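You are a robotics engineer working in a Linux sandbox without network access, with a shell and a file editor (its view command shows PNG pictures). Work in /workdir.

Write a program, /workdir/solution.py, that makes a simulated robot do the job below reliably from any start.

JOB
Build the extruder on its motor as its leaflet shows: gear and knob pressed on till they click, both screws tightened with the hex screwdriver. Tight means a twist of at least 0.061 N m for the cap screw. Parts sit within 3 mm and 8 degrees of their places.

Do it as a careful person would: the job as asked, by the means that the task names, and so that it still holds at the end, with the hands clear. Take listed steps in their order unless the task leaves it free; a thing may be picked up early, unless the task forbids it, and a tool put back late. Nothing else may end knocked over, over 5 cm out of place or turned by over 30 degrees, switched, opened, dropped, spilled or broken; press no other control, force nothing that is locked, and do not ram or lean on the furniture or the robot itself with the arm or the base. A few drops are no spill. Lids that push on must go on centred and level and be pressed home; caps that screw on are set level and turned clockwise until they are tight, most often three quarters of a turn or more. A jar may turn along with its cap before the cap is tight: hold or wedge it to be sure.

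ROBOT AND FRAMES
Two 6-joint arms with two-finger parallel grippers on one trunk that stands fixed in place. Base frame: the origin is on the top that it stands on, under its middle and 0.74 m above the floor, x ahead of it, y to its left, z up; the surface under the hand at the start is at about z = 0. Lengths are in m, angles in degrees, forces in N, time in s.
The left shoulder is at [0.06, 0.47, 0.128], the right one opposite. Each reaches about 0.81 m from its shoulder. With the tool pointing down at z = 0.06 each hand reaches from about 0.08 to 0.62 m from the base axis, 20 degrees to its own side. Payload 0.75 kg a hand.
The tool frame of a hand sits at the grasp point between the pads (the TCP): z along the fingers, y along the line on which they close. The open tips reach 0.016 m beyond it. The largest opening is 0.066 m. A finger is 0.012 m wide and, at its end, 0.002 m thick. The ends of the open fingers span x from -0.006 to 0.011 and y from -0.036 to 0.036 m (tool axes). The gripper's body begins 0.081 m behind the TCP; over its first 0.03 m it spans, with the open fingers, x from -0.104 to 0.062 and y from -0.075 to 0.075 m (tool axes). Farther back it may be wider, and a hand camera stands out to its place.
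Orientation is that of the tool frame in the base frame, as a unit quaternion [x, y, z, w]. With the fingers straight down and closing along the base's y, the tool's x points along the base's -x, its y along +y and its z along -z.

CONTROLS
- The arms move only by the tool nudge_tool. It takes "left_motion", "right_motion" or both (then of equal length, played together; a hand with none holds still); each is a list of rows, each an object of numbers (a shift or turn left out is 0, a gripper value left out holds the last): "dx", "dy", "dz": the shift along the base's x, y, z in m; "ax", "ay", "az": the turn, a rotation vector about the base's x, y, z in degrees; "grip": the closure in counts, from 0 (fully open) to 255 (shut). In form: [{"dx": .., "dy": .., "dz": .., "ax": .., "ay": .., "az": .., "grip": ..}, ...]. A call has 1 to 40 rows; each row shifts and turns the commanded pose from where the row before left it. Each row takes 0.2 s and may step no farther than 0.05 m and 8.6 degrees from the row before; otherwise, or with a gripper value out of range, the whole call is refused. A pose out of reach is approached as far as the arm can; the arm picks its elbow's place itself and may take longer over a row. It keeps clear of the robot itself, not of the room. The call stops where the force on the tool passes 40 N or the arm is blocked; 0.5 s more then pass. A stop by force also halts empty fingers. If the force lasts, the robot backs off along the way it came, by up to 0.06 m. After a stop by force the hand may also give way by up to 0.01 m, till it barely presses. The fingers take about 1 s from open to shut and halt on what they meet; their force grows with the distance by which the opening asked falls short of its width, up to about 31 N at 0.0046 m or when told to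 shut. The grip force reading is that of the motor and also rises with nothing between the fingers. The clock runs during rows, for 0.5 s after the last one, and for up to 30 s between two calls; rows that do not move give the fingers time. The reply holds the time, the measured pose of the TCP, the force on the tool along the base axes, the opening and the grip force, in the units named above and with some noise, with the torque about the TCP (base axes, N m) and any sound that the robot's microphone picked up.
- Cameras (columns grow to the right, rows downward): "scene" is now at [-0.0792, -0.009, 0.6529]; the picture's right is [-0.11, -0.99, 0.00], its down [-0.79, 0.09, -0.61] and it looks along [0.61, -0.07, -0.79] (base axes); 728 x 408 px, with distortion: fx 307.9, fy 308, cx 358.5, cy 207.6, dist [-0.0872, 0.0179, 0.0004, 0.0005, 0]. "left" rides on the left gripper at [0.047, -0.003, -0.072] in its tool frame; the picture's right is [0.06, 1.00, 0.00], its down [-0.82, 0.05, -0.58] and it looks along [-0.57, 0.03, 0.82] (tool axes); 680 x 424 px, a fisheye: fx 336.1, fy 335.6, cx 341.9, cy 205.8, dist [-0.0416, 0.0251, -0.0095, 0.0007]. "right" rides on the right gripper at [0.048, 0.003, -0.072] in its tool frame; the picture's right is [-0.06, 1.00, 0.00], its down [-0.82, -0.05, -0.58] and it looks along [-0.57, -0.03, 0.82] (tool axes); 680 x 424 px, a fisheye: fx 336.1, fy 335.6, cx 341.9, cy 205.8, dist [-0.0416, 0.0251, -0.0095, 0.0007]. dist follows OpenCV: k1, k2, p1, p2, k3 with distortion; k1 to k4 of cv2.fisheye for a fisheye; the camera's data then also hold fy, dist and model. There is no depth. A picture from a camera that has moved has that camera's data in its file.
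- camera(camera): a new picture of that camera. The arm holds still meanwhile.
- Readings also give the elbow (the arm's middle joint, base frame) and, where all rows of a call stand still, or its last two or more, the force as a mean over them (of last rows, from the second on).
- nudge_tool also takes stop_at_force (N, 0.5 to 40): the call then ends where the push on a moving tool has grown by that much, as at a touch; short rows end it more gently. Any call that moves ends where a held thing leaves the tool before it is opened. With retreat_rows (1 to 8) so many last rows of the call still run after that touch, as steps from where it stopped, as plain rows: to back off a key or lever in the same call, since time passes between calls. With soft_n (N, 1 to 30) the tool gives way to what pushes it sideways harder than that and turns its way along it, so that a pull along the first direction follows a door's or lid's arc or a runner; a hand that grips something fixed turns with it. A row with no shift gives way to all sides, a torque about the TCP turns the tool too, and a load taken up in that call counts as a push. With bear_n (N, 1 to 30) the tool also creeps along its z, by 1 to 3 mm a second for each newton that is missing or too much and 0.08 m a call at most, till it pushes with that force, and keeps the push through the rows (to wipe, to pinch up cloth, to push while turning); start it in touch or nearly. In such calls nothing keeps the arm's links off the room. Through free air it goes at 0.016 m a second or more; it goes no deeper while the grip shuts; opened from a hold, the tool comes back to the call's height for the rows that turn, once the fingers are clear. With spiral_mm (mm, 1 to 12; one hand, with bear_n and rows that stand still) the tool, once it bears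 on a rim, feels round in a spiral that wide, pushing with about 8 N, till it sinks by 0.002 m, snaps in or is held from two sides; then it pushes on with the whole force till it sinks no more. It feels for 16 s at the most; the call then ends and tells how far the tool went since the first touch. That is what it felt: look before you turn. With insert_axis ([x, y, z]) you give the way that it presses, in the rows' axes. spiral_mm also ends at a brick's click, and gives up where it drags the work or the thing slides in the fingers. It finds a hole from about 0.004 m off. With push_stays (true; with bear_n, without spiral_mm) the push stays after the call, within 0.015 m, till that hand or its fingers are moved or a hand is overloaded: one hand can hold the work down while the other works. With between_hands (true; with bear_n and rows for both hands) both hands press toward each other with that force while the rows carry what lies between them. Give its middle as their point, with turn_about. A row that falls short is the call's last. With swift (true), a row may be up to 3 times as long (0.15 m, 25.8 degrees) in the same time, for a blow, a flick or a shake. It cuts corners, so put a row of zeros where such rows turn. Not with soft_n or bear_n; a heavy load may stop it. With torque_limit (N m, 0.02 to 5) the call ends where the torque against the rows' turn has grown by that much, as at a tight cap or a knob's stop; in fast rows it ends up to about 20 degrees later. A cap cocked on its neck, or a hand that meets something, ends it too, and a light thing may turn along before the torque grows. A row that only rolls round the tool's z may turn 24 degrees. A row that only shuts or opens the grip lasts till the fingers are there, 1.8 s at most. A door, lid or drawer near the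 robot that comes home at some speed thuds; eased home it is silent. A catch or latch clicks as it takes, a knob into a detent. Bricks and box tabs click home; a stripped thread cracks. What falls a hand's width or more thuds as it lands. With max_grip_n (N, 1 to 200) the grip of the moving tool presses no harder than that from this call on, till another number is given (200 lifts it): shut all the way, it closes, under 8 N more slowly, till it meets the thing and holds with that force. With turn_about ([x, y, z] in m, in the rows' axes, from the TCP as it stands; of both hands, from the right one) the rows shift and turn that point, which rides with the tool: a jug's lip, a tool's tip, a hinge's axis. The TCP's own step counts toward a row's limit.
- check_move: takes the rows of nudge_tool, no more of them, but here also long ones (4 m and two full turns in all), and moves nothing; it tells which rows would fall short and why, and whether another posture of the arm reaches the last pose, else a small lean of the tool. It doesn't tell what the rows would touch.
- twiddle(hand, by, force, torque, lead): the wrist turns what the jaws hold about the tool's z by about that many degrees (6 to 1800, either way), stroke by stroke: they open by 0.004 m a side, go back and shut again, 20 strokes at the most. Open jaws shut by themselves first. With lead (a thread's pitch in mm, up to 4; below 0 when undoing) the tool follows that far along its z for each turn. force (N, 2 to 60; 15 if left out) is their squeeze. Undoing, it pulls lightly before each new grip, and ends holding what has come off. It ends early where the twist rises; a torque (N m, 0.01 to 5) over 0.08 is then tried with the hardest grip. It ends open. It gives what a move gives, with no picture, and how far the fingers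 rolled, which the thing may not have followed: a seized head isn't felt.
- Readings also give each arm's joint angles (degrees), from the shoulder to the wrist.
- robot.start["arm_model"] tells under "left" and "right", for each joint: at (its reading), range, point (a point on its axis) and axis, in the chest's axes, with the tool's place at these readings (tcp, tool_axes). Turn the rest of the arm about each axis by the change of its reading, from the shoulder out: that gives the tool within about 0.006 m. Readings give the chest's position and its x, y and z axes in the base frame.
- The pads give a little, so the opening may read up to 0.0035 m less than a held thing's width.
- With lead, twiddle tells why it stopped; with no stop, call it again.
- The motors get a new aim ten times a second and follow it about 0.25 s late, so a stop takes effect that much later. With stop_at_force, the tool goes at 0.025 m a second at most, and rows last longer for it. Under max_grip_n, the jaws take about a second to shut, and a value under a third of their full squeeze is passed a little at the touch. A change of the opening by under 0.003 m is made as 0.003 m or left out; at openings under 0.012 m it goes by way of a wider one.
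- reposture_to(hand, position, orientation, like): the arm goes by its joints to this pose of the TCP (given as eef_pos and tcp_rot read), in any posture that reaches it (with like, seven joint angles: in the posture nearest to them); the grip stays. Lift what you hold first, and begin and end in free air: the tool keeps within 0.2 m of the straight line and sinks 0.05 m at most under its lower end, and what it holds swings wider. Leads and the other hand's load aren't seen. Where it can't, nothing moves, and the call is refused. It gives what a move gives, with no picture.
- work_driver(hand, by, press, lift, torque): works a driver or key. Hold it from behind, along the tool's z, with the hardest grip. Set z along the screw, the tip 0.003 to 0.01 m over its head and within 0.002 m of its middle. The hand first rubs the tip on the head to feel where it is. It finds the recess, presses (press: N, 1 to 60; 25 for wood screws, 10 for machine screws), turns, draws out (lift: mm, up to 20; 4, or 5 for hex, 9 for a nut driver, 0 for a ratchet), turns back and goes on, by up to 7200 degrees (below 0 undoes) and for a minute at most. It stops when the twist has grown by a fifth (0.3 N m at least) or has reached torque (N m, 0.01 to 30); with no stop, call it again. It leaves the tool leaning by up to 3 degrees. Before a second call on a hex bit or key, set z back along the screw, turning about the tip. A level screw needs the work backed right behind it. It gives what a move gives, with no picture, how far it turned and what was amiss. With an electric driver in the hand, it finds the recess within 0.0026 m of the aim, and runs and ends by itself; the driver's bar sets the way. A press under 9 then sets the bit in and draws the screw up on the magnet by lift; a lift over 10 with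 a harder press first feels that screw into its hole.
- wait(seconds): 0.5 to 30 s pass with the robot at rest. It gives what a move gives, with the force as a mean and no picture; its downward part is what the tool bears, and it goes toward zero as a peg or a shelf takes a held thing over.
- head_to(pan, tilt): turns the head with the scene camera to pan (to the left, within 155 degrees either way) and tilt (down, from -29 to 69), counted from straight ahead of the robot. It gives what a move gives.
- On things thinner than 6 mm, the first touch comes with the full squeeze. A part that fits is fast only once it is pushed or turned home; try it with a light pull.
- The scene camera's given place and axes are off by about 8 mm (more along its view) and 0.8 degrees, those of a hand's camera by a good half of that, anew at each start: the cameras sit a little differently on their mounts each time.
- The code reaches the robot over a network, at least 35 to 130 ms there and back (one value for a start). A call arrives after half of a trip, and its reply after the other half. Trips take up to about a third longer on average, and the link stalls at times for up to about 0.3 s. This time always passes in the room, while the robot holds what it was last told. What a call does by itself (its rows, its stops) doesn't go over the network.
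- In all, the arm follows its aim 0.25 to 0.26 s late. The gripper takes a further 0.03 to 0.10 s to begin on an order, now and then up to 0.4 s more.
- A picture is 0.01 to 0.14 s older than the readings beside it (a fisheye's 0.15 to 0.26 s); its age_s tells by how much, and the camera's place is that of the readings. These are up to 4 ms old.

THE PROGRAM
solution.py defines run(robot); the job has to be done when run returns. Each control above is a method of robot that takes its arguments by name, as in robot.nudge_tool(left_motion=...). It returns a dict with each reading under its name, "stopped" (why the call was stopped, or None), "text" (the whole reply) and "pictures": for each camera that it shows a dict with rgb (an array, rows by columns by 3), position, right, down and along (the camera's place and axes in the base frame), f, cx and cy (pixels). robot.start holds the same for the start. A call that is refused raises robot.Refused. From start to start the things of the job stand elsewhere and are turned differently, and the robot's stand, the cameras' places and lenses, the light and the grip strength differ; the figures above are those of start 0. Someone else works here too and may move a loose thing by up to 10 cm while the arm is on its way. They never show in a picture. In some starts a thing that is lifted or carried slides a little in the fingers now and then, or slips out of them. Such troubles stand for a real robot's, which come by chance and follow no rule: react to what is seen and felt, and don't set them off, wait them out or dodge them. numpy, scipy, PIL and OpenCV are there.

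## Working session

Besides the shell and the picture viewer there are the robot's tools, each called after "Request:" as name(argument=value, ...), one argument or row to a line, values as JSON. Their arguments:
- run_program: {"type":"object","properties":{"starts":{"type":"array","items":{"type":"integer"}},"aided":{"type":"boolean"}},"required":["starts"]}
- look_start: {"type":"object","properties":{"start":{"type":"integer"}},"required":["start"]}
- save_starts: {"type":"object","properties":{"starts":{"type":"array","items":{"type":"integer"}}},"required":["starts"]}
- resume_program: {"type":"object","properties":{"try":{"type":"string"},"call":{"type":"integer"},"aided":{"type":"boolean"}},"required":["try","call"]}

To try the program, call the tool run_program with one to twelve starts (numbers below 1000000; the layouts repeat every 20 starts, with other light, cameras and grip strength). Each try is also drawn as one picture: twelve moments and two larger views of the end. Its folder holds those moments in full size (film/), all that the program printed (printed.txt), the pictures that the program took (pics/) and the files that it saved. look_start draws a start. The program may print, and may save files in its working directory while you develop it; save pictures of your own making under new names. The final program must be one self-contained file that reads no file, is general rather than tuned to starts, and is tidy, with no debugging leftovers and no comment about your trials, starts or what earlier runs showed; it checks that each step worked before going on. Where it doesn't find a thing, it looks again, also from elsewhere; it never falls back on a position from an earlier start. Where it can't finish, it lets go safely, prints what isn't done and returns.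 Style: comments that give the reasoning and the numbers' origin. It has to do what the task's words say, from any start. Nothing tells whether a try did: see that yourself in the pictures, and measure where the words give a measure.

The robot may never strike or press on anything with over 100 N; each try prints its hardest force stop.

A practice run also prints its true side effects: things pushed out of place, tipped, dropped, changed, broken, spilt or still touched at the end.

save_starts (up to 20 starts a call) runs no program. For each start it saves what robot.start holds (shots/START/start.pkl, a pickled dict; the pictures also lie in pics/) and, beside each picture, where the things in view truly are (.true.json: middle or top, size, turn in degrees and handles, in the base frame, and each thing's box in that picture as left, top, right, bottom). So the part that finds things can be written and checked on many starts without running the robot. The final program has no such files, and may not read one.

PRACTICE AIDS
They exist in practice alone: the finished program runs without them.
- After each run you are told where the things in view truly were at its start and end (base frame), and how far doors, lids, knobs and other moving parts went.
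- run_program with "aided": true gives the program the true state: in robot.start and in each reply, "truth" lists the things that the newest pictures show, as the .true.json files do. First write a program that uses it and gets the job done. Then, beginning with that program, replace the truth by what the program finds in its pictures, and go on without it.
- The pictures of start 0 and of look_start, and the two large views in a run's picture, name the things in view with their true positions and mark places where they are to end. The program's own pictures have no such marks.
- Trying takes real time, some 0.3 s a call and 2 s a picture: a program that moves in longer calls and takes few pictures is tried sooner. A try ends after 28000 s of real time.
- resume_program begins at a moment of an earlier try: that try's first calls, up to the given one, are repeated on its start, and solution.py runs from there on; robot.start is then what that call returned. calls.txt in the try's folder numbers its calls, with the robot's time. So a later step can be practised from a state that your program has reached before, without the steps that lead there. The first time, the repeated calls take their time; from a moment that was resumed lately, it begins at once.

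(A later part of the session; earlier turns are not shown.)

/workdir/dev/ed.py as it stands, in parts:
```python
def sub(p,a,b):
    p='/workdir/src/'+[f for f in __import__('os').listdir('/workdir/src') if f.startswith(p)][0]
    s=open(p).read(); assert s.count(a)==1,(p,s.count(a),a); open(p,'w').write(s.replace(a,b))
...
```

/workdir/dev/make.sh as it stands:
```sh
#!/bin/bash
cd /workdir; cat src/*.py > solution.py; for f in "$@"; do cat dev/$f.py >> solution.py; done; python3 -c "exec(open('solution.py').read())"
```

```bash
cd /workdir; cat src/70_handle*
```

```text
# ---------------------------------------------------------------------------------------------
# Taking parts and putting them in
# ---------------------------------------------------------------------------------------------

# A way to hold a part: the fingertips' pose in the part's frame, how far they reach past the point
# that they pinch, the part's width there, and by what turn they come at it askew.
Hold = namedtuple('Hold', 'cost arm tips depth width skew', defaults=[(0, 0, 0)])
SKEWS = ((0, 0, 0), (10, 0, 0), (-10, 0, 0), (0, 0, 22), (0, 0, -22))      # little enough for the squeeze to undo
FREE_SPOTS = list(product((170, 220, 270), range(-160, 161, 40)))      # near the middle, where both arms work well
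# Where to try a part that sticks, across and along the closing line. Across it the camera can't well
# tell a part that lies aside from one that lies deeper in the fingers.
PROBES = ((0, 0), (0, 0), (0.8, 0), (-0.8, 0), (0, 0), (0, 0.7), (0, -0.7), (1.5, 0), (-1.5, 0), (0, 0))


def cheapest(options):
    return min(options, key=lambda option: option[0])


def holding(arm, pinch, flip, lean, skew=(0, 0, 0)):
    tips = pose(pinch.point, LINES[pinch.line]) @ hand_pose((0, 0, 0), flip, lean) @ pose(rotation=turn(skew)) @ pose((0, 0, pinch.depth))
    return Hold(0.0, arm, tips, pinch.depth, pinch.width, skew)


class Handler(Kit):
    def carrier(self, part):
        return next((arm for arm in self.arms if arm.load is part), None)

    def jostle(self):
        """After a touch the seated parts may lie anywhere in their play."""
        for part in self.things:
            if part.seated:
                part.fade(0.6, part.play)

    # Planning

    def awkward(self, arm, tips, width, but=(), rise=40.0, slack=0.0):
        """The cost of having the fingers there at that opening, and of coming down from so much higher."""
        cost = max(strain(arm.hand, raised(tips, z) @ inverse(TIPS)) for z in (0, rise))
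        if cost == np.inf:
            return cost
        points = moved(tips, hand_points(min(width, OPEN)))
        # The fingertips are placed within a millimetre or two, the hand's body less well.
        margins = 0.04 * length(points - tips[:3, 3])
        gap, room = self.clearance(points, but, margins) + slack, self.room(points, margins)
        if gap < -0.5 or (points[:, 2] - margins).min() < 0.5:
            return np.inf
        # The head's picture tells only roughly what else is in the way, so that rules nothing out.
        return cost + 6 / (gap + 1) ** 2 + 40 / (max(room, 0) + 4) ** 2 + max(-room, 0) / 2 + (tilt_of(tips @ DOWN) / 28) ** 2

    def putting(self, part, hold):
        """The cost of putting the part in with this hold, and the pose that suits the hold best. Once the
        part is in the hand, the fingers may brush past things."""
        return cheapest((self.awkward(hold.arm, raised(part.base.at @ goal, part.drop) @ hold.tips, hold.width + 3, [part],
                                      part.entry + 15, 0.7 * (hold.arm.load is part)), goal) for goal in part.goals())

    def holds(self, part):
        """The ways to hold the part, each with the cost of putting it in so. Putting asks for more
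        precision than taking, and counts for more."""
        holds = []
        for arm, (rank, pinch), flip, lean in product(self.arms, enumerate(part.pinches), (0, 180)[:1 + (part.period == 360)], part.leans):
            hold = holding(arm, pinch, flip, lean)
            # Leant that way, the camera looks down the screw and its head hides its shank.
            blind = part.shape is SCREW and lean < 0
            holds.append(hold._replace(cost=1.7 * self.putting(part, hold)[0] + 0.7 * rank + 5 * blind))
        return sorted(holds, key=lambda hold: hold.cost)

    def grabs(self, part):
        """The ways to get hold of the part only to move it. Those from its top are best, as they let
        the hand set it down the right way up."""
        grabs = []
        for pinch, flip, lean, skew in product((*part.pinches, *part.spare), (0, 180)[:1 + (part.period == 360)], range(-180, 180, 8), SKEWS):
            hold = holding(None, pinch, flip, lean, skew)
            if part.shape.distance(moved(hold.tips, both_sides(FINGER_POINTS[::3], min(pinch.width + 12, OPEN)))).min() > 0.5:
                cost = abs(tilt_of(hold.tips @ DOWN) - part.repose) / 7 + 3 * any(skew)
                grabs += [hold._replace(cost=cost, arm=arm) for arm in self.arms]
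        return sorted(grabs, key=lambda hold: hold.cost)

    def taking(self, part, holds, at):
        """The best of these holds on the part if it lies at that pose. Fingers that would touch the
        table may take it a little higher up."""
        best = holds[0]._replace(cost=np.inf)
        for hold, turned in product(holds, part.turns()):
            tips = at @ turned @ hold.tips
            # The fingers point more down than up, and close along a nearly level line.
            if hold.cost < best.cost and tips[2, 2] < -0.2 and abs(tips[2, 1]) < 0.3:
                lift = max(0.0, 1.2 - moved(tips, both_sides(FINGER_POINTS, hold.width + 12))[..., 2].min())
                cost = hold.cost + lift / 2 + self.awkward(hold.arm, raised(tips, lift), hold.width + 12, [part]) if lift < 5 else np.inf
                if cost < best.cost:
                    best = hold._replace(cost=cost, tips=inverse(at) @ raised(tips, lift))
        return best

    @staticmethod
    def present_hold(arm):
        return Hold(0.0, arm, inverse(arm.load.at) @ arm.tips.at, 0.0, arm.held)

    # Taking

    def fetch(self, part):
        """Finds the part and takes it in a hold that serves to put it in. If there is no good one where
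        it lies, it is first moved to a better place on the table."""
        holds = self.holds(part)
        if holds[0].cost == np.inf:
            raise Setback(f'there is no room to put the {part.name} in')
        for count in range(4):
            self.find(part)
            direct = self.taking(part, holds, part.at)
            note('PLAN', part.name, direct.arm.hand, direct.cost, 'best put', holds[0].cost, 'lean', tilt_of(direct.tips @ DOWN), 'tilt', tilt_of(part.at))
            if direct.cost < (np.inf if count or part.parent else holds[0].cost + 7):
                return self.take(part, direct)
            grab = self.taking(part, self.grabs(part), part.at)
            note('GRAB', grab.arm.hand, grab.cost, grab.skew, 'from top', tilt_of(grab.tips @ DOWN), 'tilt', tilt_of(part.at @ grab.tips @ DOWN))
            self.set_down(self.take(part, grab), holds)
        raise Setback(f'no hold serves for the {part.name}')

    def take(self, part, hold):
        """Comes down on the part in stages, looking again at each, and lifts it."""
        if hold.cost == np.inf:
            raise Setback(f'the fingers cannot get at the {part.name}')
        arm, sockets = hold.arm, [self.holder] * (part.parent is self.holder)
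        goal = lambda height: raised(part.at @ hold.tips, height)
        top = moved(part.at, part.shape.corners)[:, 2].max() - goal(0)[2, 3] + 7
        self.travel(arm, arm.tips, goal(top + 25), alone=not self.carrier(part))
        arm.open_to(min(hold.width + 12, OPEN))
        for near in (False, True):
            if near:
                arm.move(arm.tips, goal(top + 3))
                arm.settle(arm.tips, goal(top), 1.0)
            if part not in self.observe(arm, sockets + [part]):
                raise Setback(f'the {part.name} is not where it was')
        if top > 28:
            arm.move(arm.tips, goal(15))
        for gain in (0.7, 0.5, 0.5, 0.4):
            miss = arm.stroke(arm.tips, goal(0), min(top + 4, 15))
            if np.all(np.abs(twist_of(inverse(goal(0)) @ arm.tips.at)[:3]) < (1.3, 1.6, 1.0)):
                break
            arm.lead = arm.lead + gain * miss
        self.observe(arm, [part])
        self.grasp(part, hold)
        arm.rise(25 + 0.75 * part.entry * bool(sockets) + 10 * (part is self.driver))
        self.observe(arm, [])
        note('held', twist_of(arm.grip.local), arm.width)
        return arm

    def grasp(self, part, hold):
        """Shuts the fingers, which stand round the part. A hand that held it before lets go."""
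        arm, giver = hold.arm, self.carrier(part)
        pinch = pose((0, 0, -hold.depth))
        square = hold.tips @ pinch @ pose(rotation=turn(hold.skew).T)
        off = twist_of(inverse(part.at @ square) @ arm.tips.at @ pinch)
        arm.open_to(0)
        note('took', part.name, off, 'width', arm.width)
        # The pads give by up to 3.5 mm.
        if not -4 < arm.width - hold.width < 2:
            message = f'the fingers shut to {arm.width:.1f} mm on the {part.name}'
            arm.open_to(min(max(arm.width, hold.width) + 12, OPEN))
            part.upset = part.upset or not part.parent
            raise Setback(message)
        if giver:
            giver.load = None
            giver.open_to(hold.width + 14)
        # The squeeze centres the part and sets it square to the pads.
        arm.grip.put(arm.tips, pinch, (0.6, 0.25, 0.5, 0.5, 1.2, 0.5))
        part.put(arm.grip, inverse(square @ twist(off * (1, 0, 1, 0, 1, 0))), np.zeros(6))
        arm.load, arm.held, part.merit, part.seated = part, hold.width, np.inf, False

    # Putting down

    def lower(self, arm, frame, level):
        """Goes straight down in short steps till the frame is at that level or meets something, which
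        shows as lag and a growing push. Gives how far above the level it ended."""
        aimed, push = frame.at[2, 3], 0.0
        while frame.at[2, 3] > level + 0.6 and aimed > level - 3:
            step = min(3.2, max(aimed - level, 1.5))
            push, aimed = 0.8 * push + arm.sink(frame, step), aimed - step
            if push > 4 and frame.at[2, 3] - aimed > 1.5 or frame.at[2, 3] - aimed > 6:
                break
        note('  lower', frame.at[2, 3] - level, 'lag', frame.at[2, 3] - aimed, 'push', push)
        return frame.at[2, 3] - level

    def let_go(self, arm, wider):
        top = moved(arm.load.at, arm.load.shape.corners)[:, 2].max()
        arm.load = None
        arm.open_to(min(arm.held + wider, OPEN))
        arm.rise(max(35, top + 15 - arm.tips.at[2, 3]))
        arm.open_to(OPEN)

    def set_down(self, arm, holds=()):
        """Puts the part in the fingers on a free spot of the table, as nearly the right way up as the
        hand can turn it, and where these holds can take it again."""
        part, hold = arm.load, self.present_hold(arm)
        gaps = [min(self.clearance(points), self.room(points)) for points in np.array([[(*spot, 5.0)] for spot in FREE_SPOTS])]
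        spots = [FREE_SPOTS[i] for i in np.argsort(-np.minimum(gaps, 50) + 0.05 * length(np.array(FREE_SPOTS) - (190, 0)))[:3]]
        # Tipped about this axis, the part lets the fingers point more steeply down.
        axis, options = unit(np.cross(hold.tips[:3, 2], (0, 0, -1)) + 0.01 * hold.tips[:3, 1] * (1, 1, 0)), []
        for spot, yaw, tilt in product(spots, range(0, 360, 30), (0, 25, 45, 65, 90, 135, 180)):
            at = part.lying(spot, yaw, tilt * axis)
            # If the hand is in the way, the part has to fall the last bit.
            cost, fall = cheapest((self.awkward(arm, raised(at, fall) @ hold.tips, hold.width + 8, [part]) + fall / 2, fall) for fall in (0, 4, 9, 16, 30))
            options.append((cost + abs(tilt - part.repose) / 4, raised(at, fall), at))
        options = sorted(options, key=lambda option: option[0])[:24]
        cost, goal, at = cheapest((cost + (min(self.taking(part, holds, at).cost / 2, 12) if holds else 0), goal, at) for cost, goal, at in options)
        note('DOWN', cost, twist_of(at)[:3], 'tilt', tilt_of(at), 'fall', (goal - at)[2, 3], 'hand', tilt_of(goal @ hold.tips @ DOWN))
        self.travel(arm, part, raised(goal, 30))
        self.observe(arm, [])
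        arm.move(part, raised(goal, 10))
        self.lower(arm, part, goal[2, 3])
        self.let_go(arm, 8)
        part.put(None, at, np.zeros(6))
        part.upset = part.upset or tilt_of(at) > 1 or (goal - at)[2, 3] > 5

    def insert(self, arm):
        """Lines the part up just over its pin or hole and lowers it. Where it sticks it is raised a
        little, measured and lined up anew, and from the third time on a little to one side or another."""
        part = arm.load
        marks = [self.holder] if part is self.driver else self.marks()
        cost, goal = self.putting(part, self.present_hold(arm))
        if cost == np.inf:
            self.set_down(arm)
            raise Setback(f'the {part.name} has turned too far in the fingers')
        seat = lambda height: raised(part.base.at @ goal, height)
        high = max(part.entry + 15, (SHAFT + 8 - seat(0)[2, 3]) * (part is not self.driver))
        self.travel(arm, part, seat(high))
        arm.grip.loosen((0.3, 0.05, 0.3, 0.1, 0.7, 0.1))
        if marks[0] not in self.observe(arm, marks) and part.shape.radius > 30:
            # A broad part hides the motor, which is then seen past its side.
            arm.move(part, min((pose(side * arm.tips.at[:3, 1]) @ part.at for side in (60, -60)),
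                               key=lambda at: stretch(arm.hand, at @ inverse(part.at) @ arm.tips.at)))
            self.observe(arm, marks)
            arm.move(part, seat(high))
        self.check_hold(arm, seat(0))
        arm.move(part, seat(part.entry + 8))
        arm.settle(part, seat(part.entry + 2.5), 1.0)
        hover = part.entry + 2.5
        for count, probe in enumerate(PROBES):
            self.observe(arm, marks)
            self.check_hold(arm, seat(0))
            note('grip', twist_of(arm.grip.local), 'doubt', np.sqrt(np.diag(self.world.doubt(part, part.base))))
            aside = upright(0, 0, 0, yaw_of(arm.tips.at @ DOWN))[:3, :2] @ probe
            arm.settle(part, pose(aside) @ seat(hover), 0.35 if part.shape is SCREW else 0.6, 8 if hover > part.entry else 5)
            left = self.slide_in(arm, seat)
            note('lowered', twist_of(inverse(seat(0)) @ part.at))
            self.jostle()
            if left < min(4.0, (part.entry - part.drop) / 3.5):
                break
            deep = part.drop + left < part.entry - 7 and count % 3 != 2 and part.shape is not SCREW
            hover = part.drop + left + 2.5 if deep else part.entry + 2.5
            arm.rise(seat(hover + 2)[2, 3] - part.at[2, 3], 4)
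            arm.grip.loosen((0.15, 0.03, 0.15, 0.1, 1.0 if part.shape is SCREW else 2.0, 0.1))
            arm.stroke(part, seat(hover), 5)
        else:
            if part is not self.driver:
                self.set_down(arm)      # to be taken afresh
            raise Setback(f'the {part.name} does not go in')
        self.let_go(arm, 3)
        self.check_seat(arm, part, raised(goal, part.proud), marks)

    def check_seat(self, first, part, goal, marks):
        """A seated part is measured within a millimetre of its place, though from some sides the edges
        round it mislead the fit. One that has stuck on the way is sought there, to be taken again."""
        for arm in chain([first], self.go_round(part)):
            part.put(part.base, goal, np.add(part.play, (0, 0, 0.85, 0, 0, 0)))
            part.seated = part is not self.driver
            seen = part in self.observe(arm, marks + [part])
            off = (part.local - goal)[:3, 3]
            note('placed', part.name, twist_of(inverse(goal) @ part.local), seen)
            if seen and length(off[:2]) < 1.3 and off[2] < 1.6:
                return
        part.put(part.base, raised(goal, part.entry / 3), (3, 3, part.entry / 3, 5, 5, 2 * part.play[5]))
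        part.seated = False
        raise Setback(f'the {part.name} is not in its place')

    def check_hold(self, arm, goal):
        """A part that has swung round in the fingers needs a new plan."""
        if length(twist_of(inverse(goal) @ arm.load.at)[3:]) > 9:
            raise Setback(f'the {arm.load.name} has turned in the fingers')

    def learn_height(self, part, height, spread):
        """Takes in that the part in the fingers is so high over the table."""
        at = inverse(self.motor.at) @ part.at
        at[2, 3], up = height, np.r_[at[2, :3], 0, 0, 0] / spread
        self.world.learn(part, self.motor, Fit(at, information=np.outer(up, up)), 0.0)

    def slide_in(self, arm, seat):
        """Lowers the part in the fingers. Gives how far above its drop height it stuck. A screw that
        misses its hole gives way in the fingers with hardly a push, so it is looked at on the way."""
        part = arm.load
        if part.shape is SCREW:
            left, view = self.lower(arm, part, seat(part.entry - 4)[2, 3]), self.look(arm)
            if not self.in_hole(view, seat(part.entry)[:3, 3]) or left > 2.2:
                # Its tip is on the cover, which settles how far it is from the camera.
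                arm.grip.loosen(SLIDE, np.r_[2 * arm.grip.at[2, :3], 0, 0, 0])
                self.learn_height(part, LID - 0.2, 0.15)
                self.measure(view, self.cover)
                self.measure_load(view, arm)
                note('  on cover at', twist_of(inverse(seat(0)) @ part.at), 'grip', twist_of(arm.grip.local))
                return part.entry - part.drop
        return self.lower(arm, part, seat(part.drop)[2, 3])

    @staticmethod
    def in_hole(view, mouth):
        """Whether a screw's dark shank hides the white cover just behind that hole, but not just before it."""
        front = 4.1 * unit((view.camera.at[:3, 3] - mouth) * (1, 1, 0))
        points = mouth + np.array([-front, front])[:, None] + np.outer((-0.25, 0, 0.25), np.cross(front, (0, 0, 1)))
        pixels = np.float32(view.project(moved(inverse(view.camera.at), points)))
        behind, before = cv2.remap(view.tint(), pixels, None, cv2.INTER_LINEAR)[..., 2].mean(1)
        note('  in hole?', behind, before)
        return behind < -0.5 < before

    def install(self, part, prepare=None):
        if prepare and not self.carrier(part):
            prepare()
        self.insert(self.carrier(part) or self.fetch(part))
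```

```bash
cd /workdir; cat src/80_build*
```

```text
# ---------------------------------------------------------------------------------------------
# The job
# ---------------------------------------------------------------------------------------------

RECESS, PITCH, TRAVEL = 2.4, 0.68, 4.2      # how deep the bit sinks into a head, the thread's pitch, a screw's way down
# The wrist's stroke: five faces of the hexagon and its backlash, so that the bit fits again after turning back.
FIRST_ROLL, LAST_ROLL = -145.0, 163.0
TIGHT = 0.14      # N m: the 0.061 asked for, the wrist's friction of 0.02, and a margin for the reading's noise
PUSH = 8.0        # N, to keep the bit in the recess


def head_of(screw):
    return moved(screw.at, (0, 0, 35))


class Builder(Handler):
    # Pressing and lining up

    def reach_for(self, point, yaws, width, depth=0.0):
        """Brings the best suited hand over that point. Gives the arm and its fingertips' pose in the motor's frame."""
        cost, arm, tips = cheapest((self.awkward(arm, raised(self.motor.at @ tips, 4), width) + (lean / 13) ** 2, arm, tips)
                                   for arm, yaw, lean in product(self.arms, yaws, (0, 12, -12, 24, -24))
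                                   for tips in [hand_pose(point, yaw, lean) @ pose((0, 0, depth))])
        if cost == np.inf:
            raise Setback('neither hand can get at the motor')
        self.travel(arm, arm.tips, raised(self.motor.at @ tips, 45))
        return arm, tips

    def press(self, part):
        """Pushes on the part's top with the fingertips either side of the shaft, till it clicks."""
        arm, tips = self.reach_for((0, 0, part.seat[2, 3] + part.shape.corners[:, 2].max()), range(0, 360, 15), 11.5)
        for force in (22, 26, 30):
            arm.open_to(OPEN)
            self.observe(arm, self.marks() + [part])
            note('before press', twist_of(part.local))
            arm.open_to(11.5)
            arm.settle(arm.tips, raised(self.motor.at @ tips, 22), 0.8)
            arm.heard.clear()
            self.lower(arm, arm.tips, (self.motor.at @ tips)[2, 3] + 1)
            arm.read(self.robot.nudge_tool(**{arm.hand + '_motion': [{}] * 8}, bear_n=force, insert_axis=[0, 0, -1]))
            note('pressed', force, twist_of(inverse(self.motor.at @ tips) @ arm.tips.at), arm.force, arm.heard)
            arm.back_off(45)
            self.jostle()
            if any(word in sound for sound in map(str, arm.heard) for word in ('snap', 'click')):
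                part.put(part.base, part.seat, part.play)
                return
        raise Setback(f'the {part.name} does not click')

    def squeeze(self, parts, point, yaw, width, good):
        """Shuts the fingers on the parts, centred on where they belong, till they are seen to lie well."""
        arm, tips = self.reach_for(point, (yaw, yaw + 180), width + 30, 5)
        arm.open_to(min(width + 30, OPEN))
        for count in range(4):
            seen = self.observe(arm, self.marks())
            note('squeeze?', [twist_of(p.local)[[0, 1, 5]] for p in parts], [p.name for p in seen])
            if count and good():
                return
            arm.move(arm.tips, raised(self.motor.at @ tips, 20))
            arm.settle(arm.tips, raised(self.motor.at @ tips, 17), 1.0)
            arm.move(arm.tips, self.motor.at @ tips, 4)
            arm.settle(arm.tips, self.motor.at @ tips, 0.45, 5)
            arm.open_to(width - 2.5)
            note('squeezed', arm.width, twist_of(inverse(self.motor.at @ tips) @ arm.tips.at))
            arm.open_to(min(width + 30, OPEN))
            arm.rise(45)
            for part in parts:
                part.put(part.base, part.seat, part.play)
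        raise Setback(f'the {parts[-1].name} does not stay straight')

    def straighten_lever(self, within=2.2):
        good = lambda: abs(yaw_of(self.lever.local) - yaw_of(self.lever.seat)) < within
        if not good():
            self.squeeze([self.lever], moved(self.lever.seat, (0, 59, 10)), 90, 11.9, good)

    def square_up(self):
        """Body and cover are equally wide, so one squeeze across both lines up their screw holes, which
        are 0.75 mm wider all round than the screws. Once a screw is in, it keeps them so."""
        holes, parts = np.array([(-HOLE, HOLE, 0), (-HOLE, -HOLE, 0)]), [self.body, self.cover]
        if not self.screws[0].seated or self.screws[1].parent is not self.holder:
            self.squeeze(parts, (-14, 0, WALL - 3), 0, 58.8, lambda: max(length((moved(part.local, holes) - holes)[:, :2]).max() for part in parts) < 0.8)

    # The screwdriver

    @staticmethod
    def axial(arm, height):
        """A hold on two flats of the driver's handle that has its shank on the wrist's axis."""
        return Hold(0.0, arm, hand_pose((0, 0, height), 90, 0) @ arm.tips.local, TIPS[2, 3], 23.7)

    def sideways(self, arm):
        """Holds low on the handle, with the camera on top, which leave the rest to a hand from above."""
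        return [holding(arm, self.driver.pinches[0], 0, lean) for lean in self.driver.leans]

    def working(self, hold, screw):
        """The cost of working on the screw with this hold, and the driver's pose on it."""
        away = screw.at[:3, 3] - SHOULDERS[hold.arm.hand]
        at = upright(*head_of(screw), np.degrees(np.arctan2(away[1], away[0])) - yaw_of(hold.tips @ DOWN))
        return strain(hold.arm.hand, at @ hold.tips @ inverse(TIPS)), at

    def hand_over(self, side, upper):
        """Passes the driver between these two holds, low over a free spot. The hand at the side comes
        first and stands still; the upper one does the lining up, and leaves first."""
        driver, down = self.driver, upper.arm.load is not None
        beside = cKDTree(moved(side.tips, hand_points(side.width + 14)))
        gap = lambda tips: min(beside.query(moved(raised(tips, z), hand_points(upper.width + 14)))[0].min() for z in (0, 10, 20))
        options = []
        for tips in [upper.tips] if down else sorted((turned @ upper.tips for turned in driver.turns()), key=gap)[-2:]:
            for spot, height, yaw in product(FREE_SPOTS, (20, 60, 100), range(0, 360, 20)):
                at = upright(*spot, height, yaw)
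                # Each wrist keeps to its own side of the driver.
                if -(at @ side.tips)[1, 2] * np.sign(SHOULDERS[side.arm.hand][1]) > 0.5:
                    options.append((strain(side.arm.hand, at @ side.tips @ inverse(TIPS)) + strain(upper.arm.hand, at @ tips @ inverse(TIPS)), at, tips))
        cost, at, tips = cheapest((self.awkward(side.arm, at @ side.tips, OPEN, [driver]) + self.awkward(upper.arm, at @ tips, OPEN, [driver], 80), at, tips)
                                  for _, at, tips in sorted(options, key=lambda option: option[0])[:200])
        if cost == np.inf:
            raise Setback('there is no room to pass the driver from hand to hand')
        note('MEET', cost, gap(tips), twist_of(at), yaw_of(at @ side.tips @ DOWN), yaw_of(at @ tips @ DOWN))
        self.travel(side.arm, side.arm.tips, at @ side.tips)
        side.arm.tool.loosen((1.5, 1.5, 1.5, 2, 2, 2))      # the arm wasn't measured in postures like this one
        if down:
            goal = lambda height: raised(side.arm.tips.at @ inverse(side.tips), height)
            side.arm.open_to(OPEN)
            self.travel(upper.arm, driver, goal(SIDE + 25), alone=False)
            for height in (45, 0, 0):
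                self.observe(upper.arm, [])
                upper.arm.move(driver, goal(height + 5))
                upper.arm.settle(driver, goal(height), 1.2)
                if driver not in self.observe(side.arm, [driver]) and height == 0:
                    raise Setback('the driver is not between the fingers')
            self.grasp(driver, side)
            upper.arm.rise(70)
        else:
            self.observe(side.arm, [])
            self.take(driver, upper._replace(tips=tips))
            upper.arm.rise(SIDE)
            upper.arm.grip.loosen((0, 0, 3, 0, 0, 0))      # from above, the handle's height is hard to judge
        self.park(upper.arm)

    def tip(self, arm):
        """The driver's tip in the frame of the tool, about whose z the wrist turns it."""
        return (inverse(arm.tool.at) @ self.driver.at)[:3, 3]

    def off_axis(self, arm):
        return length(self.tip(arm)[:2])

    def wield(self, screw):
        """Gets the driver straight into a hand that can work on the screw. If that hand can't reach
        the holder, the other one hands it over."""
        driver, arm = self.driver, self.carrier(self.driver)
        if arm and self.off_axis(arm) < 3 and self.working(self.present_hold(arm), screw)[0] < np.inf:
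            return arm
        self.stow()
        self.find(driver)
        holds = [self.axial(arm, DEEP) for arm in self.arms]
        direct = self.taking(driver, [hold._replace(cost=self.working(hold, screw)[0]) for hold in holds], driver.at)
        note('WIELD', direct.cost, direct.arm.hand)
        if direct.cost < np.inf:
            return self.take(driver, direct)
        cost, upper = cheapest((self.working(hold, screw)[0], hold) for hold in (self.axial(arm, SHALLOW) for arm in self.arms))
        if cost == np.inf:
            raise Unfinished('the screw is out of reach for the driver')
        helper = next(arm for arm in self.arms if arm is not upper.arm)
        self.take(driver, self.taking(driver, self.sideways(helper), driver.at))
        self.hand_over(self.present_hold(helper), upper)
        return upper.arm

    def stow(self):
        """Stands the driver in its holder again."""
        arm = self.carrier(self.driver)
        if not arm and self.driver.parent is not self.holder:
            arm = self.fetch(self.driver)
        if arm and self.putting(self.driver, self.present_hold(arm))[0] == np.inf:
            helper = next(other for other in self.arms if other is not arm)
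            side = self.taking(self.driver, self.sideways(helper), self.holder.at @ self.driver.seat)
            self.hand_over(side, self.present_hold(arm))
            arm = helper
        if arm:
            self.insert(arm)

    def tighten(self, screw):
        """Drives the screw stroke by stroke: the wrist turns back with the bit clear of the head, sets it
        in and turns it as far as it can. So the bit can be lined up by sight for each stroke."""
        arm, misses = self.wield(screw), 0
        self.travel(arm, self.driver, raised(self.working(self.present_hold(arm), screw)[1], 30))
        self.watch_driver(arm, screw)
        datum = self.touch_cover(arm, screw)
        for _ in range(30):
            self.watch_driver(arm, screw)
            height = tool_at(arm.hand, arm.joints)[2, 3] - datum
            if abs(height - self.driver.at[2, 3]) > 3.5:
                raise Setback('the driver has slid in the fingers')
            self.learn_height(self.driver, height, 0.2)
            self.land(arm, head_of(screw) + 0.8 * arm.tool.at[:3, :2] @ PROBES[misses])
            before = screw.local[2, 3]
            tight = self.drive(arm, screw)
            misses += screw.local[2, 3] == before
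            note('stroke', _, 'miss', misses, 'axis', self.off_axis(arm), 'bit', self.bit_from(screw), 'z', screw.local[2, 3] - PLATE)
            arm.poise(self.tip(arm) * (0, 0, 1), head_of(screw), (3, 8, 15))
            if tight:
                return arm.rise(25)
            if misses == len(PROBES):
                self.stow()      # to be taken afresh
                raise Setback('the bit does not find the recess')
            self.turn_back(arm)
        raise Setback('the screw does not get tight')

    def watch_driver(self, arm, screw):
        """Measures driver and screw. The driver pivots between the pads under a newton or two at its tip."""
        arm.grip.loosen((0.2, 0.03, 0.2, 0.1, 1.0, 0.1))
        if self.driver not in self.observe(arm, self.marks() + [screw]) or self.off_axis(arm) > 5:
            arm.rise(30)
            self.stow()
            raise Setback('the driver has turned in the fingers')

    @staticmethod
    def turn_back(arm):
        arm.anchor()
        arm.roll(FIRST_ROLL - arm.command[5])

    def land(self, arm, point):
        """Sets the bit on the point and leans on it. The joints come to rest some 0.7 mm astray by chance,
        so it may take a few tries."""
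        for count in range(8):
            miss = arm.poise(self.tip(arm), point, (7, 7, 4, 2, 0))
            if length((self.driver.at[:3, 3] - point)[:2]) < 0.6 + 0.1 * count:
                break
            arm.lead = arm.lead + 0.25 * miss
        note('  landed', count + 1, self.driver.at[:3, 3] - point, 'lead', arm.lead)
        arm.poise(self.tip(arm), point - (0, 0, RECESS), (0, 0), PUSH)

    def touch_cover(self, arm, screw):
        """Sets the bit on the cover beside the screw. Gives the reading of the tool's height at which the
        bit would be on the table: the joints tell its height far better than the camera that looks down along it."""
        spot = moved(self.motor.at, (-HOLE, 0.5 * screw.seat[1, 3], LID))
        arm.poise(self.tip(arm), spot, (30,))
        self.turn_back(arm)
        self.watch_driver(arm, screw)
        arm.poise(self.tip(arm), spot, (25, 19, 13))
        self.land(arm, spot)
        arm.rest(0.5)
        datum = tool_at(arm.hand, arm.joints)[2, 3] - LID
        note('  touched', self.driver.at[:3, 3] - spot, arm.force)
        arm.grip.loosen((0, 0, 3, 0, 0, 0))
        self.learn_height(self.driver, LID, 0.2)
        arm.poise(self.tip(arm), spot, (3, 12, 24))
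        return datum

    def bit_from(self, screw):
        return self.driver.at[:3, 3] - head_of(screw)

    def feel_for_recess(self, arm, screw):
        """Turns the bit on the head, by a face of the hexagon and a half at the most, till it has dropped
        in. If it drops much deeper than the recess is, it has gone over the head's edge."""
        for _ in range(6):
            off = self.bit_from(screw)
            note('  feel', off, arm.torque, arm.force[2])
            if length(off[:2]) > 3.2 or off[2] < -RECESS - 1.8:
                return False
            if off[2] < -0.55 * RECESS:
                return True
            arm.roll(18, 9.1, torque_limit=0.08)
        return False

    def drive(self, arm, screw):
        """One stroke, from the bit's landing on the head to the end of the wrist's range. Gives whether
        the screw is tight."""
        start, sunk, tight = arm.joints[5], 0.0, False
        try:
            if not self.feel_for_recess(arm, screw):
                return False
            start, sunk = arm.joints[5], self.bit_from(screw)[2] + RECESS
            # With the wrist's axis over the screw, a driver that has turned between the pads comes straight again.
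            arm.poise(self.tip(arm) * (0, 0, 1), head_of(screw) - (0, 0, RECESS), push=PUSH)
            arm.roll(LAST_ROLL - arm.command[5], 12, torque_limit=0.06)
        except Setback as stop:
            if 'torque' not in str(stop):
                raise
            # The twist grows by 0.0065 N m a degree once the head is down.
            while not tight and arm.command[5] < LAST_ROLL:
                arm.roll(5, 2.6)
                tight = arm.torque > TIGHT - 0.03 and arm.mean_torque() > TIGHT
                note('  twist', arm.joints[5], arm.torque, tight, self.bit_from(screw))
            # It would hold the bit fast in the recess.
            arm.roll(-4)
        height = np.clip(screw.local[2, 3] + sunk / 2 - PITCH * (arm.joints[5] - start) / 360, PLATE - TRAVEL - 0.5, PLATE - 0.01)
        screw.put(self.motor, pose((*screw.seat[:2, 3], height)), (0.15, 0.15, 0.4, 0.2, 0.2, 0))
        if tight and height > PLATE - TRAVEL / 2:
            raise Setback('the screw binds before its head is down')
        return tight

    # The whole

    def steps(self):
        """In the leaflet's order. What goes in after the lever only fits if the lever lies straight."""
        put = lambda part, prepare=None: (f'put in the {part.name}', partial(self.install, part, prepare))
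        press = lambda part: (f'press the {part.name} on', partial(self.press, part))
        straight = self.straighten_lever
        return [('find the motor', self.survey), put(self.body), put(self.bush), put(self.lever), put(self.spring, straight),
                put(self.gear, straight), press(self.gear), put(self.bearing, straight), put(self.cover, straight),
                *(put(screw, self.square_up) for screw in self.screws),
                *(('tighten a screw', partial(self.tighten, screw)) for screw in self.screws),
                ('put the driver back', self.stow), put(self.knob), press(self.knob), ('straighten the lever', partial(straight, 4.5))]

    def recover(self):
        """Gets the hands up and clear, the higher one first."""
        for arm in sorted(self.arms, key=lambda arm: -arm.chain.at[2, 3]):
            if arm.tips.at[2, 3] < 240:
                arm.rise(60)

    def attempt(self, name, step):
        for count in range(12):
            try:
                if count:
                    self.recover()
                return step()
            except (Setback, self.robot.Refused) as setback:
                print(f'Trying again to {name}: {setback}')
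                note('SETBACK', name, setback)
        raise Unfinished(f'could not {name}')

    def withdraw(self):
        """Puts down what the hands hold, and parks them."""
        for arm in self.arms:
            for step in [self.stow] * (arm.load is self.driver) + [partial(self.set_down, arm)]:
                with suppress(Unfinished):
                    self.attempt('let go', lambda: arm.load and step())
        for arm in self.arms:
            with suppress(Unfinished):
                self.attempt('park', partial(self.park, arm))


def run(robot):
    builder = Builder(robot)
    steps = builder.steps()
    try:
        while steps:
            builder.attempt(*steps[0])
            steps.pop(0)
        print('The extruder is built.')
    except Unfinished as reason:
        print(f'Giving up: {reason}. Not done: {", ".join(name for name, _ in steps)}.')
    builder.withdraw()
```

```bash
cd /workdir; cat dev/ed.py dev/dry.py dev/lg.sh dev/st.py dev/res.py; dev/make.sh wrap; grep -n "" runs/033_start20/printed.txt | head -30
```

```text
def sub(p,a,b):
    p='/workdir/src/'+[f for f in __import__('os').listdir('/workdir/src') if f.startswith(p)][0]
    s=open(p).read(); assert s.count(a)==1,(p,s.count(a),a); open(p,'w').write(s.replace(a,b))
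def cut(p,a,z,b):
    """replace from a up to (not including) z"""
    p='/workdir/src/'+[f for f in __import__('os').listdir('/workdir/src') if f.startswith(p)][0]
    s=open(p).read(); assert s.count(a)==1,(p,s.count(a),a); i=s.index(a); j=s.index(z,i+1) if z else len(s); open(p,'w').write(s[:i]+b+s[j:])
# dry run with an ideal robot and ideal sight: dry.py first_step layouts...
from lib import *
NAMES = dict(body='extruder body', bush='pivot bush', lever='tension lever', spring='pressure spring', gear='drive gear', bearing='idler bearing', cover='extruder cover', knob='feed knob')
class R:
    class Refused(Exception): pass
PATH=[]
def send(self,commands,turning=7.5,**k):
    commands=[j for a,b in zip([self.command]+commands,commands) for j in self.divided(a,b,turning)]
    for c in commands:
        self.joints=self.chain.joints=c+droop(self.hand,c)-self.way*SLACK; self.command=c
        if k.get('torque_limit'): continue
        PATH.append((self.hand,self.joints.copy()))
        if CHECK[0]:
            b=CHECK[0]; pts=lambda a:np.r_[moved(a.tips.at,hand_points(a.width)),np.linspace(*[f[:3,3] for f in links(a.hand,a.joints)[2:5:2]],8)]
            o=[a for a in b.arms if a is not self][0]
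            d=cKDTree(pts(o)).query(pts(self))[0].min(); STAT['hands']=min(STAT.get('hands',999),d)
            if d<7: import inspect as I; print('      near',round(d,1),self.hand,self.tips.at[:3,3].round(),o.tips.at[:3,3].round(),self.width,o.width,[f'{f.function}' for f in I.stack()[2:5]])
            if o.load: STAT['load']=min(STAT.get('load',999),o.load.shape.distance(moved(inverse(o.load.at),pts(self))).min())
            STAT['clear']=min(STAT.get('clear',999),b.clearance(moved(self.tips.at,PALM_POINTS)))
CHECK,STAT=[None],{}
Arm.send=send; Arm.rest=lambda s,t:None; Arm.anchor=lambda s:None
def open_to(s,w):
    s.width=w if w>0 else 23.2
    if not w: print('    grasp',s.hand,s.joints.round(),s.tips.at[:3,3].round(),'along',s.tips.at[:3,2].round(2))
Arm.open_to=open_to
Cell.observe=lambda s,arm,things:things+[arm.load]
Kit.find=lambda s,p:None
Builder.tighten=lambda s,screw:(lambda arm:(s.travel(arm,s.driver,raised(s.working(s.present_hold(arm),screw)[1],30)),print('    work',arm.hand,arm.joints.round(),round(stretch(arm.hand,arm.chain.at))),arm.roll(130-arm.command[5])))(s.wield(screw))
for st in map(int,sys.argv[1:]):
    r=R(); r.start=pickle.load(open(f'../shots/{st}/start.pkl','rb'))
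    truth=[t for f in glob.glob(f'../shots/{st}/pics/*.true.json') for t in json.load(open(f))['things']]
    d=1000*np.array([t for t in truth if t['name']=='hex screwdriver'][0]['centre'])
    b=Builder(r); b.motor.put(None,upright(d[0]-53,d[1]+251),np.zeros(6)); b.holder.put(None,upright(d[0]+2,d[1]+1),np.zeros(6))
    for p in b.things:
        p.known=p is not b.knob
        if isinstance(p,Part): p.put(p.base,p.seat,np.zeros(6)); p.seated=p is not b.driver
    f=f'../runs/020_start{st}/checks.pkl'
    if os.path.exists(f):
        C=pickle.load(open(f,'rb')); stt=pickle.loads(C[max((k for k in C if k.isdigit()),key=int)])
        m=np.unpackbits(stt['obstacles'])[:CELLS[...,0].size*len(LEVELS)].reshape(*CELLS.shape[:2],-1)
        sp=lambda mask:CELL*cv2.distanceTransform(np.uint8(mask),cv2.DIST_L2,5)
        b.distances=np.stack([sp(m[...,i]==0)-sp(m[...,i]>0) for i in range(len(LEVELS))],-1)
    print(st,b.motor.at[:2,3].round()); STAT.clear(); PATH.clear(); VERBOSE[0]=0; globals().update(note=lambda *a: a[0]=="MEET" and print("   ",*a));  t0=time.process_time()
    for a in b.arms: b.park(a)
    CHECK[0]=b
    try:
        for s in b.screws: b.tighten(s)
        b.stow()
    except (Setback,Unfinished) as e: print('  FAIL',e)
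    CHECK[0]=None
    for h in('left','right'):
        J=np.array([j for hh,j in PATH if hh==h]); print('   ',h,len(J),J.min(0).round(),J.max(0).round())
    print('   ',{k:round(v) for k,v in STAT.items()},f'{time.process_time()-t0:.0f}s')
#!/bin/bash
# compact log: no per-fit lines
grep -v '  see \|  fingers\|stops so far: [0-9]*, the hardest at [0-9]* N$\|CHECKPOINT\|   ends' /workdir/runs/$1/log.txt | sed 's/  */ /g; s/\[ /[/g' | sed -E "s/^\[[0-9]+ t[0-9]+ (p[0-9]+)\]/\1/; s/(\.[0-9])[0-9]/\1/g" | cut -c1-${2:-150}
import sys,glob,re
rows={}
for d in sorted(glob.glob(f'/workdir/runs/{sys.argv[1]}_start*'),key=lambda d:int(d.split('start')[-1])):
    step=None; c={}
    try: L=open(d+'/log.txt').read().split('\n')
    except: continue
    for l in L:
        m=re.search(r'STEP (\d+)',l)
        if m: step=int(m.group(1)); c[step]=[0,0]
        if 'lowered' in l or '] stroke' in l or 'pressed' in l or 'squeezed' in l: c[step][0]+=1
        if 'SETBACK' in l: c[step][1]+=1
    print(d.split('start')[-1].ljust(4),' '.join((f"{c[s][0]}"+'!'*min(c[s][1],3) if s in c else '-').ljust(4) for s in range(1,16)), re.findall(r't(\d+)',L[-2])[0])
print('     body bush levr sprg gear prs  bear covr scr  scr  tigh tigh stow knob prs')
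import pickle,sys,base64,zlib
C=pickle.load(open(f'/workdir/runs/{sys.argv[1]}/checks.pkl','rb'))
if len(sys.argv)<3: print({k:pickle.loads(v)['call'] for k,v in C.items()})
else:
    open('/workdir/dev/state.py','w').write(f"STATE = {base64.b64encode(zlib.compress(C[sys.argv[2]]))!r}\n"); print('call',pickle.loads(C[sys.argv[2]])['call'])
1:Trying again to tighten a screw: the driver has turned in the fingers
2:Trying again to tighten a screw: the driver has turned in the fingers
3:Trying again to tighten a screw: the driver has turned in the fingers
4:Trying again to tighten a screw: the driver has turned in the fingers
5:Trying again to tighten a screw: the driver has turned in the fingers
6:Trying again to tighten a screw: the driver has turned in the fingers
7:Trying again to tighten a screw: the screw binds before its head is down
8:Built.
9:sim 1914 s, 1244 calls, 188 pictures, cpu 177 s
```

```bash
cd /workdir/dev; python3 - <<'E'
from ed import *
sub('80','"""A hold on two flats of the driver\'s handle that has its shank on the wrist\'s axis."""','"""A hold across the driver\'s handle that has its shank on the wrist\'s axis."""')
E
cat lib.py | head -30; timeout 500 python3 dry.py 0 3 6 14 2>&1 | tail -50
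```

```text
import glob, json, pickle, sys, os, time
for f in sorted(glob.glob('/workdir/src/*.py')):
    exec(compile(open(f).read(), f, 'exec'))
np.set_printoptions(precision=2, suppress=True, linewidth=180)
def loadpic(path):
    path = path.replace('.png', '')
    d = json.load(open(path + '.json')); d['rgb'] = cv2.imread(path + '.png')[..., ::-1].copy(); return d
def runpics(run): return [f for f in sorted(glob.glob(f'/workdir/runs/{run}/pics/*.png'), key=lambda f: int(os.path.basename(f).split('_')[0])) if not os.path.basename(f).startswith('000')]
def draw(v, items, k=3, size=None, gain=1.3, centre=None, others=()):
    pts = [v.outline(s, at, [o for o in list(items) + list(others) if o[1] is not at])[1] for s, at in items]
    allp = np.concatenate(pts) if pts else np.zeros((0, 2))
    c = centre if centre is not None else ((allp.min(0) + allp.max(0)) / 2 if len(allp) else v.centre)
    size = size or 480 // k
    o = np.round(np.array(c) - size / 2).astype(int)
    im = cv2.copyMakeBorder(v.rgb, 400, 400, 400, 400, cv2.BORDER_CONSTANT)[o[1] + 400:o[1] + 400 + size, o[0] + 400:o[0] + 400 + size]
    im = cv2.resize((255 * (im / 255.) ** (1 / gain)).astype(np.uint8), None, fx=k, fy=k, interpolation=cv2.INTER_CUBIC)
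    for p, col in zip(pts, [(0, 255, 0), (255, 0, 255), (0, 255, 255), (255, 255, 0), (255, 128, 0)] * 4):
        for q in p: cv2.circle(im, tuple(np.round(((q - o + 0.5) * k - 0.5) * 16).astype(int)), 14, col, -1, cv2.LINE_AA, 4)
    return np.ascontiguousarray(im[::-1, ::-1, ::-1] if v.fisheye else im[..., ::-1])
def label(im, s): cv2.putText(im, str(s), (4, 16), 0, 0.5, (0, 255, 255), 1, cv2.LINE_AA); return im
def grid(ims, cols, out='/workdir/dev/a.png'):
    ims = list(ims)
    while len(ims) % cols: ims.append(np.zeros_like(ims[0]))
    cv2.imwrite(out, np.vstack([np.hstack(ims[i:i + cols]) for i in range(0, len(ims), cols)]))
def pri(*s): return np.diag(1/np.square(np.array(s,float)))
VERBOSE=[0]
def note(*a):
    if VERBOSE[0]: print('   ',*(f'{x:.2f}' if isinstance(x,float) else x for x in a))
0 [290. -80.]
    grasp right [ 26.  -2. 119.  -0.  63.  -4.] [ 342. -332.   79.] along [-0. -0. -1.]
    work right [61. 12. 77. -0. 91.  0.] 509
    work right [63. 21. 64. -0. 95.  0.] 543
    left 12 [-53. -28.  50.   0. 106. -53.] [-44.  24. 102.   0. 107. -44.]
    right 176 [ 26. -28.  64.  -1.  63.  -5.] [ 63.  21. 119.   0. 106. 130.]
    {'hands': 216, 'clear': 25} 1s
3 [340.  70.]
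    grasp right [ 16.  21. 121.  90.  65.  41.] [ 395. -169.   86.] along [-0.    0.95 -0.33]
    grasp left [-62.  17.  77.  -0.  86. -12.] [268.  83. 165.] along [ 0. -0. -1.]
    work left [-59.  32.  40.  -0. 108.  -0.] 587
    work left [-56.  20.  59.  -0. 101.   0.] 554
    grasp right [50. 41. 70. 75. 74. 73.] [263.  89. 141.] along [-0.61  0.72 -0.33]
    left 231 [-62. -28.  40.  -1.  86. -44.] [-14.  32. 102.   0. 112. 130.]
    right 208 [ 16. -28.  18.  -0.  64.  41.] [ 55.  43. 121.  90. 120.  80.]
    {'hands': 9, 'clear': 20, 'load': 0} 4s
6 [290.  20.]
    grasp right [ 40.   8. 107.  -0.  66.  10.] [ 342. -232.   79.] along [ 0. -0. -1.]
    work right [ 66.  34.  42.  -0. 104.  -0.] 585
    grasp right [  9.  14. 134.  87.  69.  34.] [ 345. -219.   86.] along [ 0.    0.95 -0.33]
    grasp left [-70.  -6.  98.   0.  87. -20.] [168. 163. 205.] along [-0.  0. -1.]
    work left [-64.  25.  51.  -0. 104.  -0.] 569
    grasp right [64. 41. 61. 75. 63. 85.] [163. 169. 181.] along [-0.61  0.72 -0.33]
    left 209 [-71. -28.  51.  -1.  87. -45.] [-33.  25. 102.   0. 112. 130.]
    right 351 [  9. -28.  34.  -1.  63.  -0.] [ 66.  41. 134.  87. 113. 130.]
    {'hands': 9, 'clear': 25, 'load': 1} 5s
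14 [ 290. -130.]
    grasp right [ 18.  -5. 123.  -0.  62. -12.] [ 342. -382.   79.] along [-0. -0. -1.]
    work right [57.  3. 88. -0. 88. -0.] 474
    work right [60. 11. 78. -0. 91. -0.] 506
    left 15 [-55. -28.  18.   0. 106. -55.] [-44.  43. 102.   0. 120. -44.]
    right 173 [ 17. -28.  78.  -1.  62. -14.] [ 60.  11. 123.   0. 106. 130.]
    {'hands': 267, 'clear': 25} 1s
```

```bash
cd /workdir; dev/make.sh wrap
```

```text
(no output)
```

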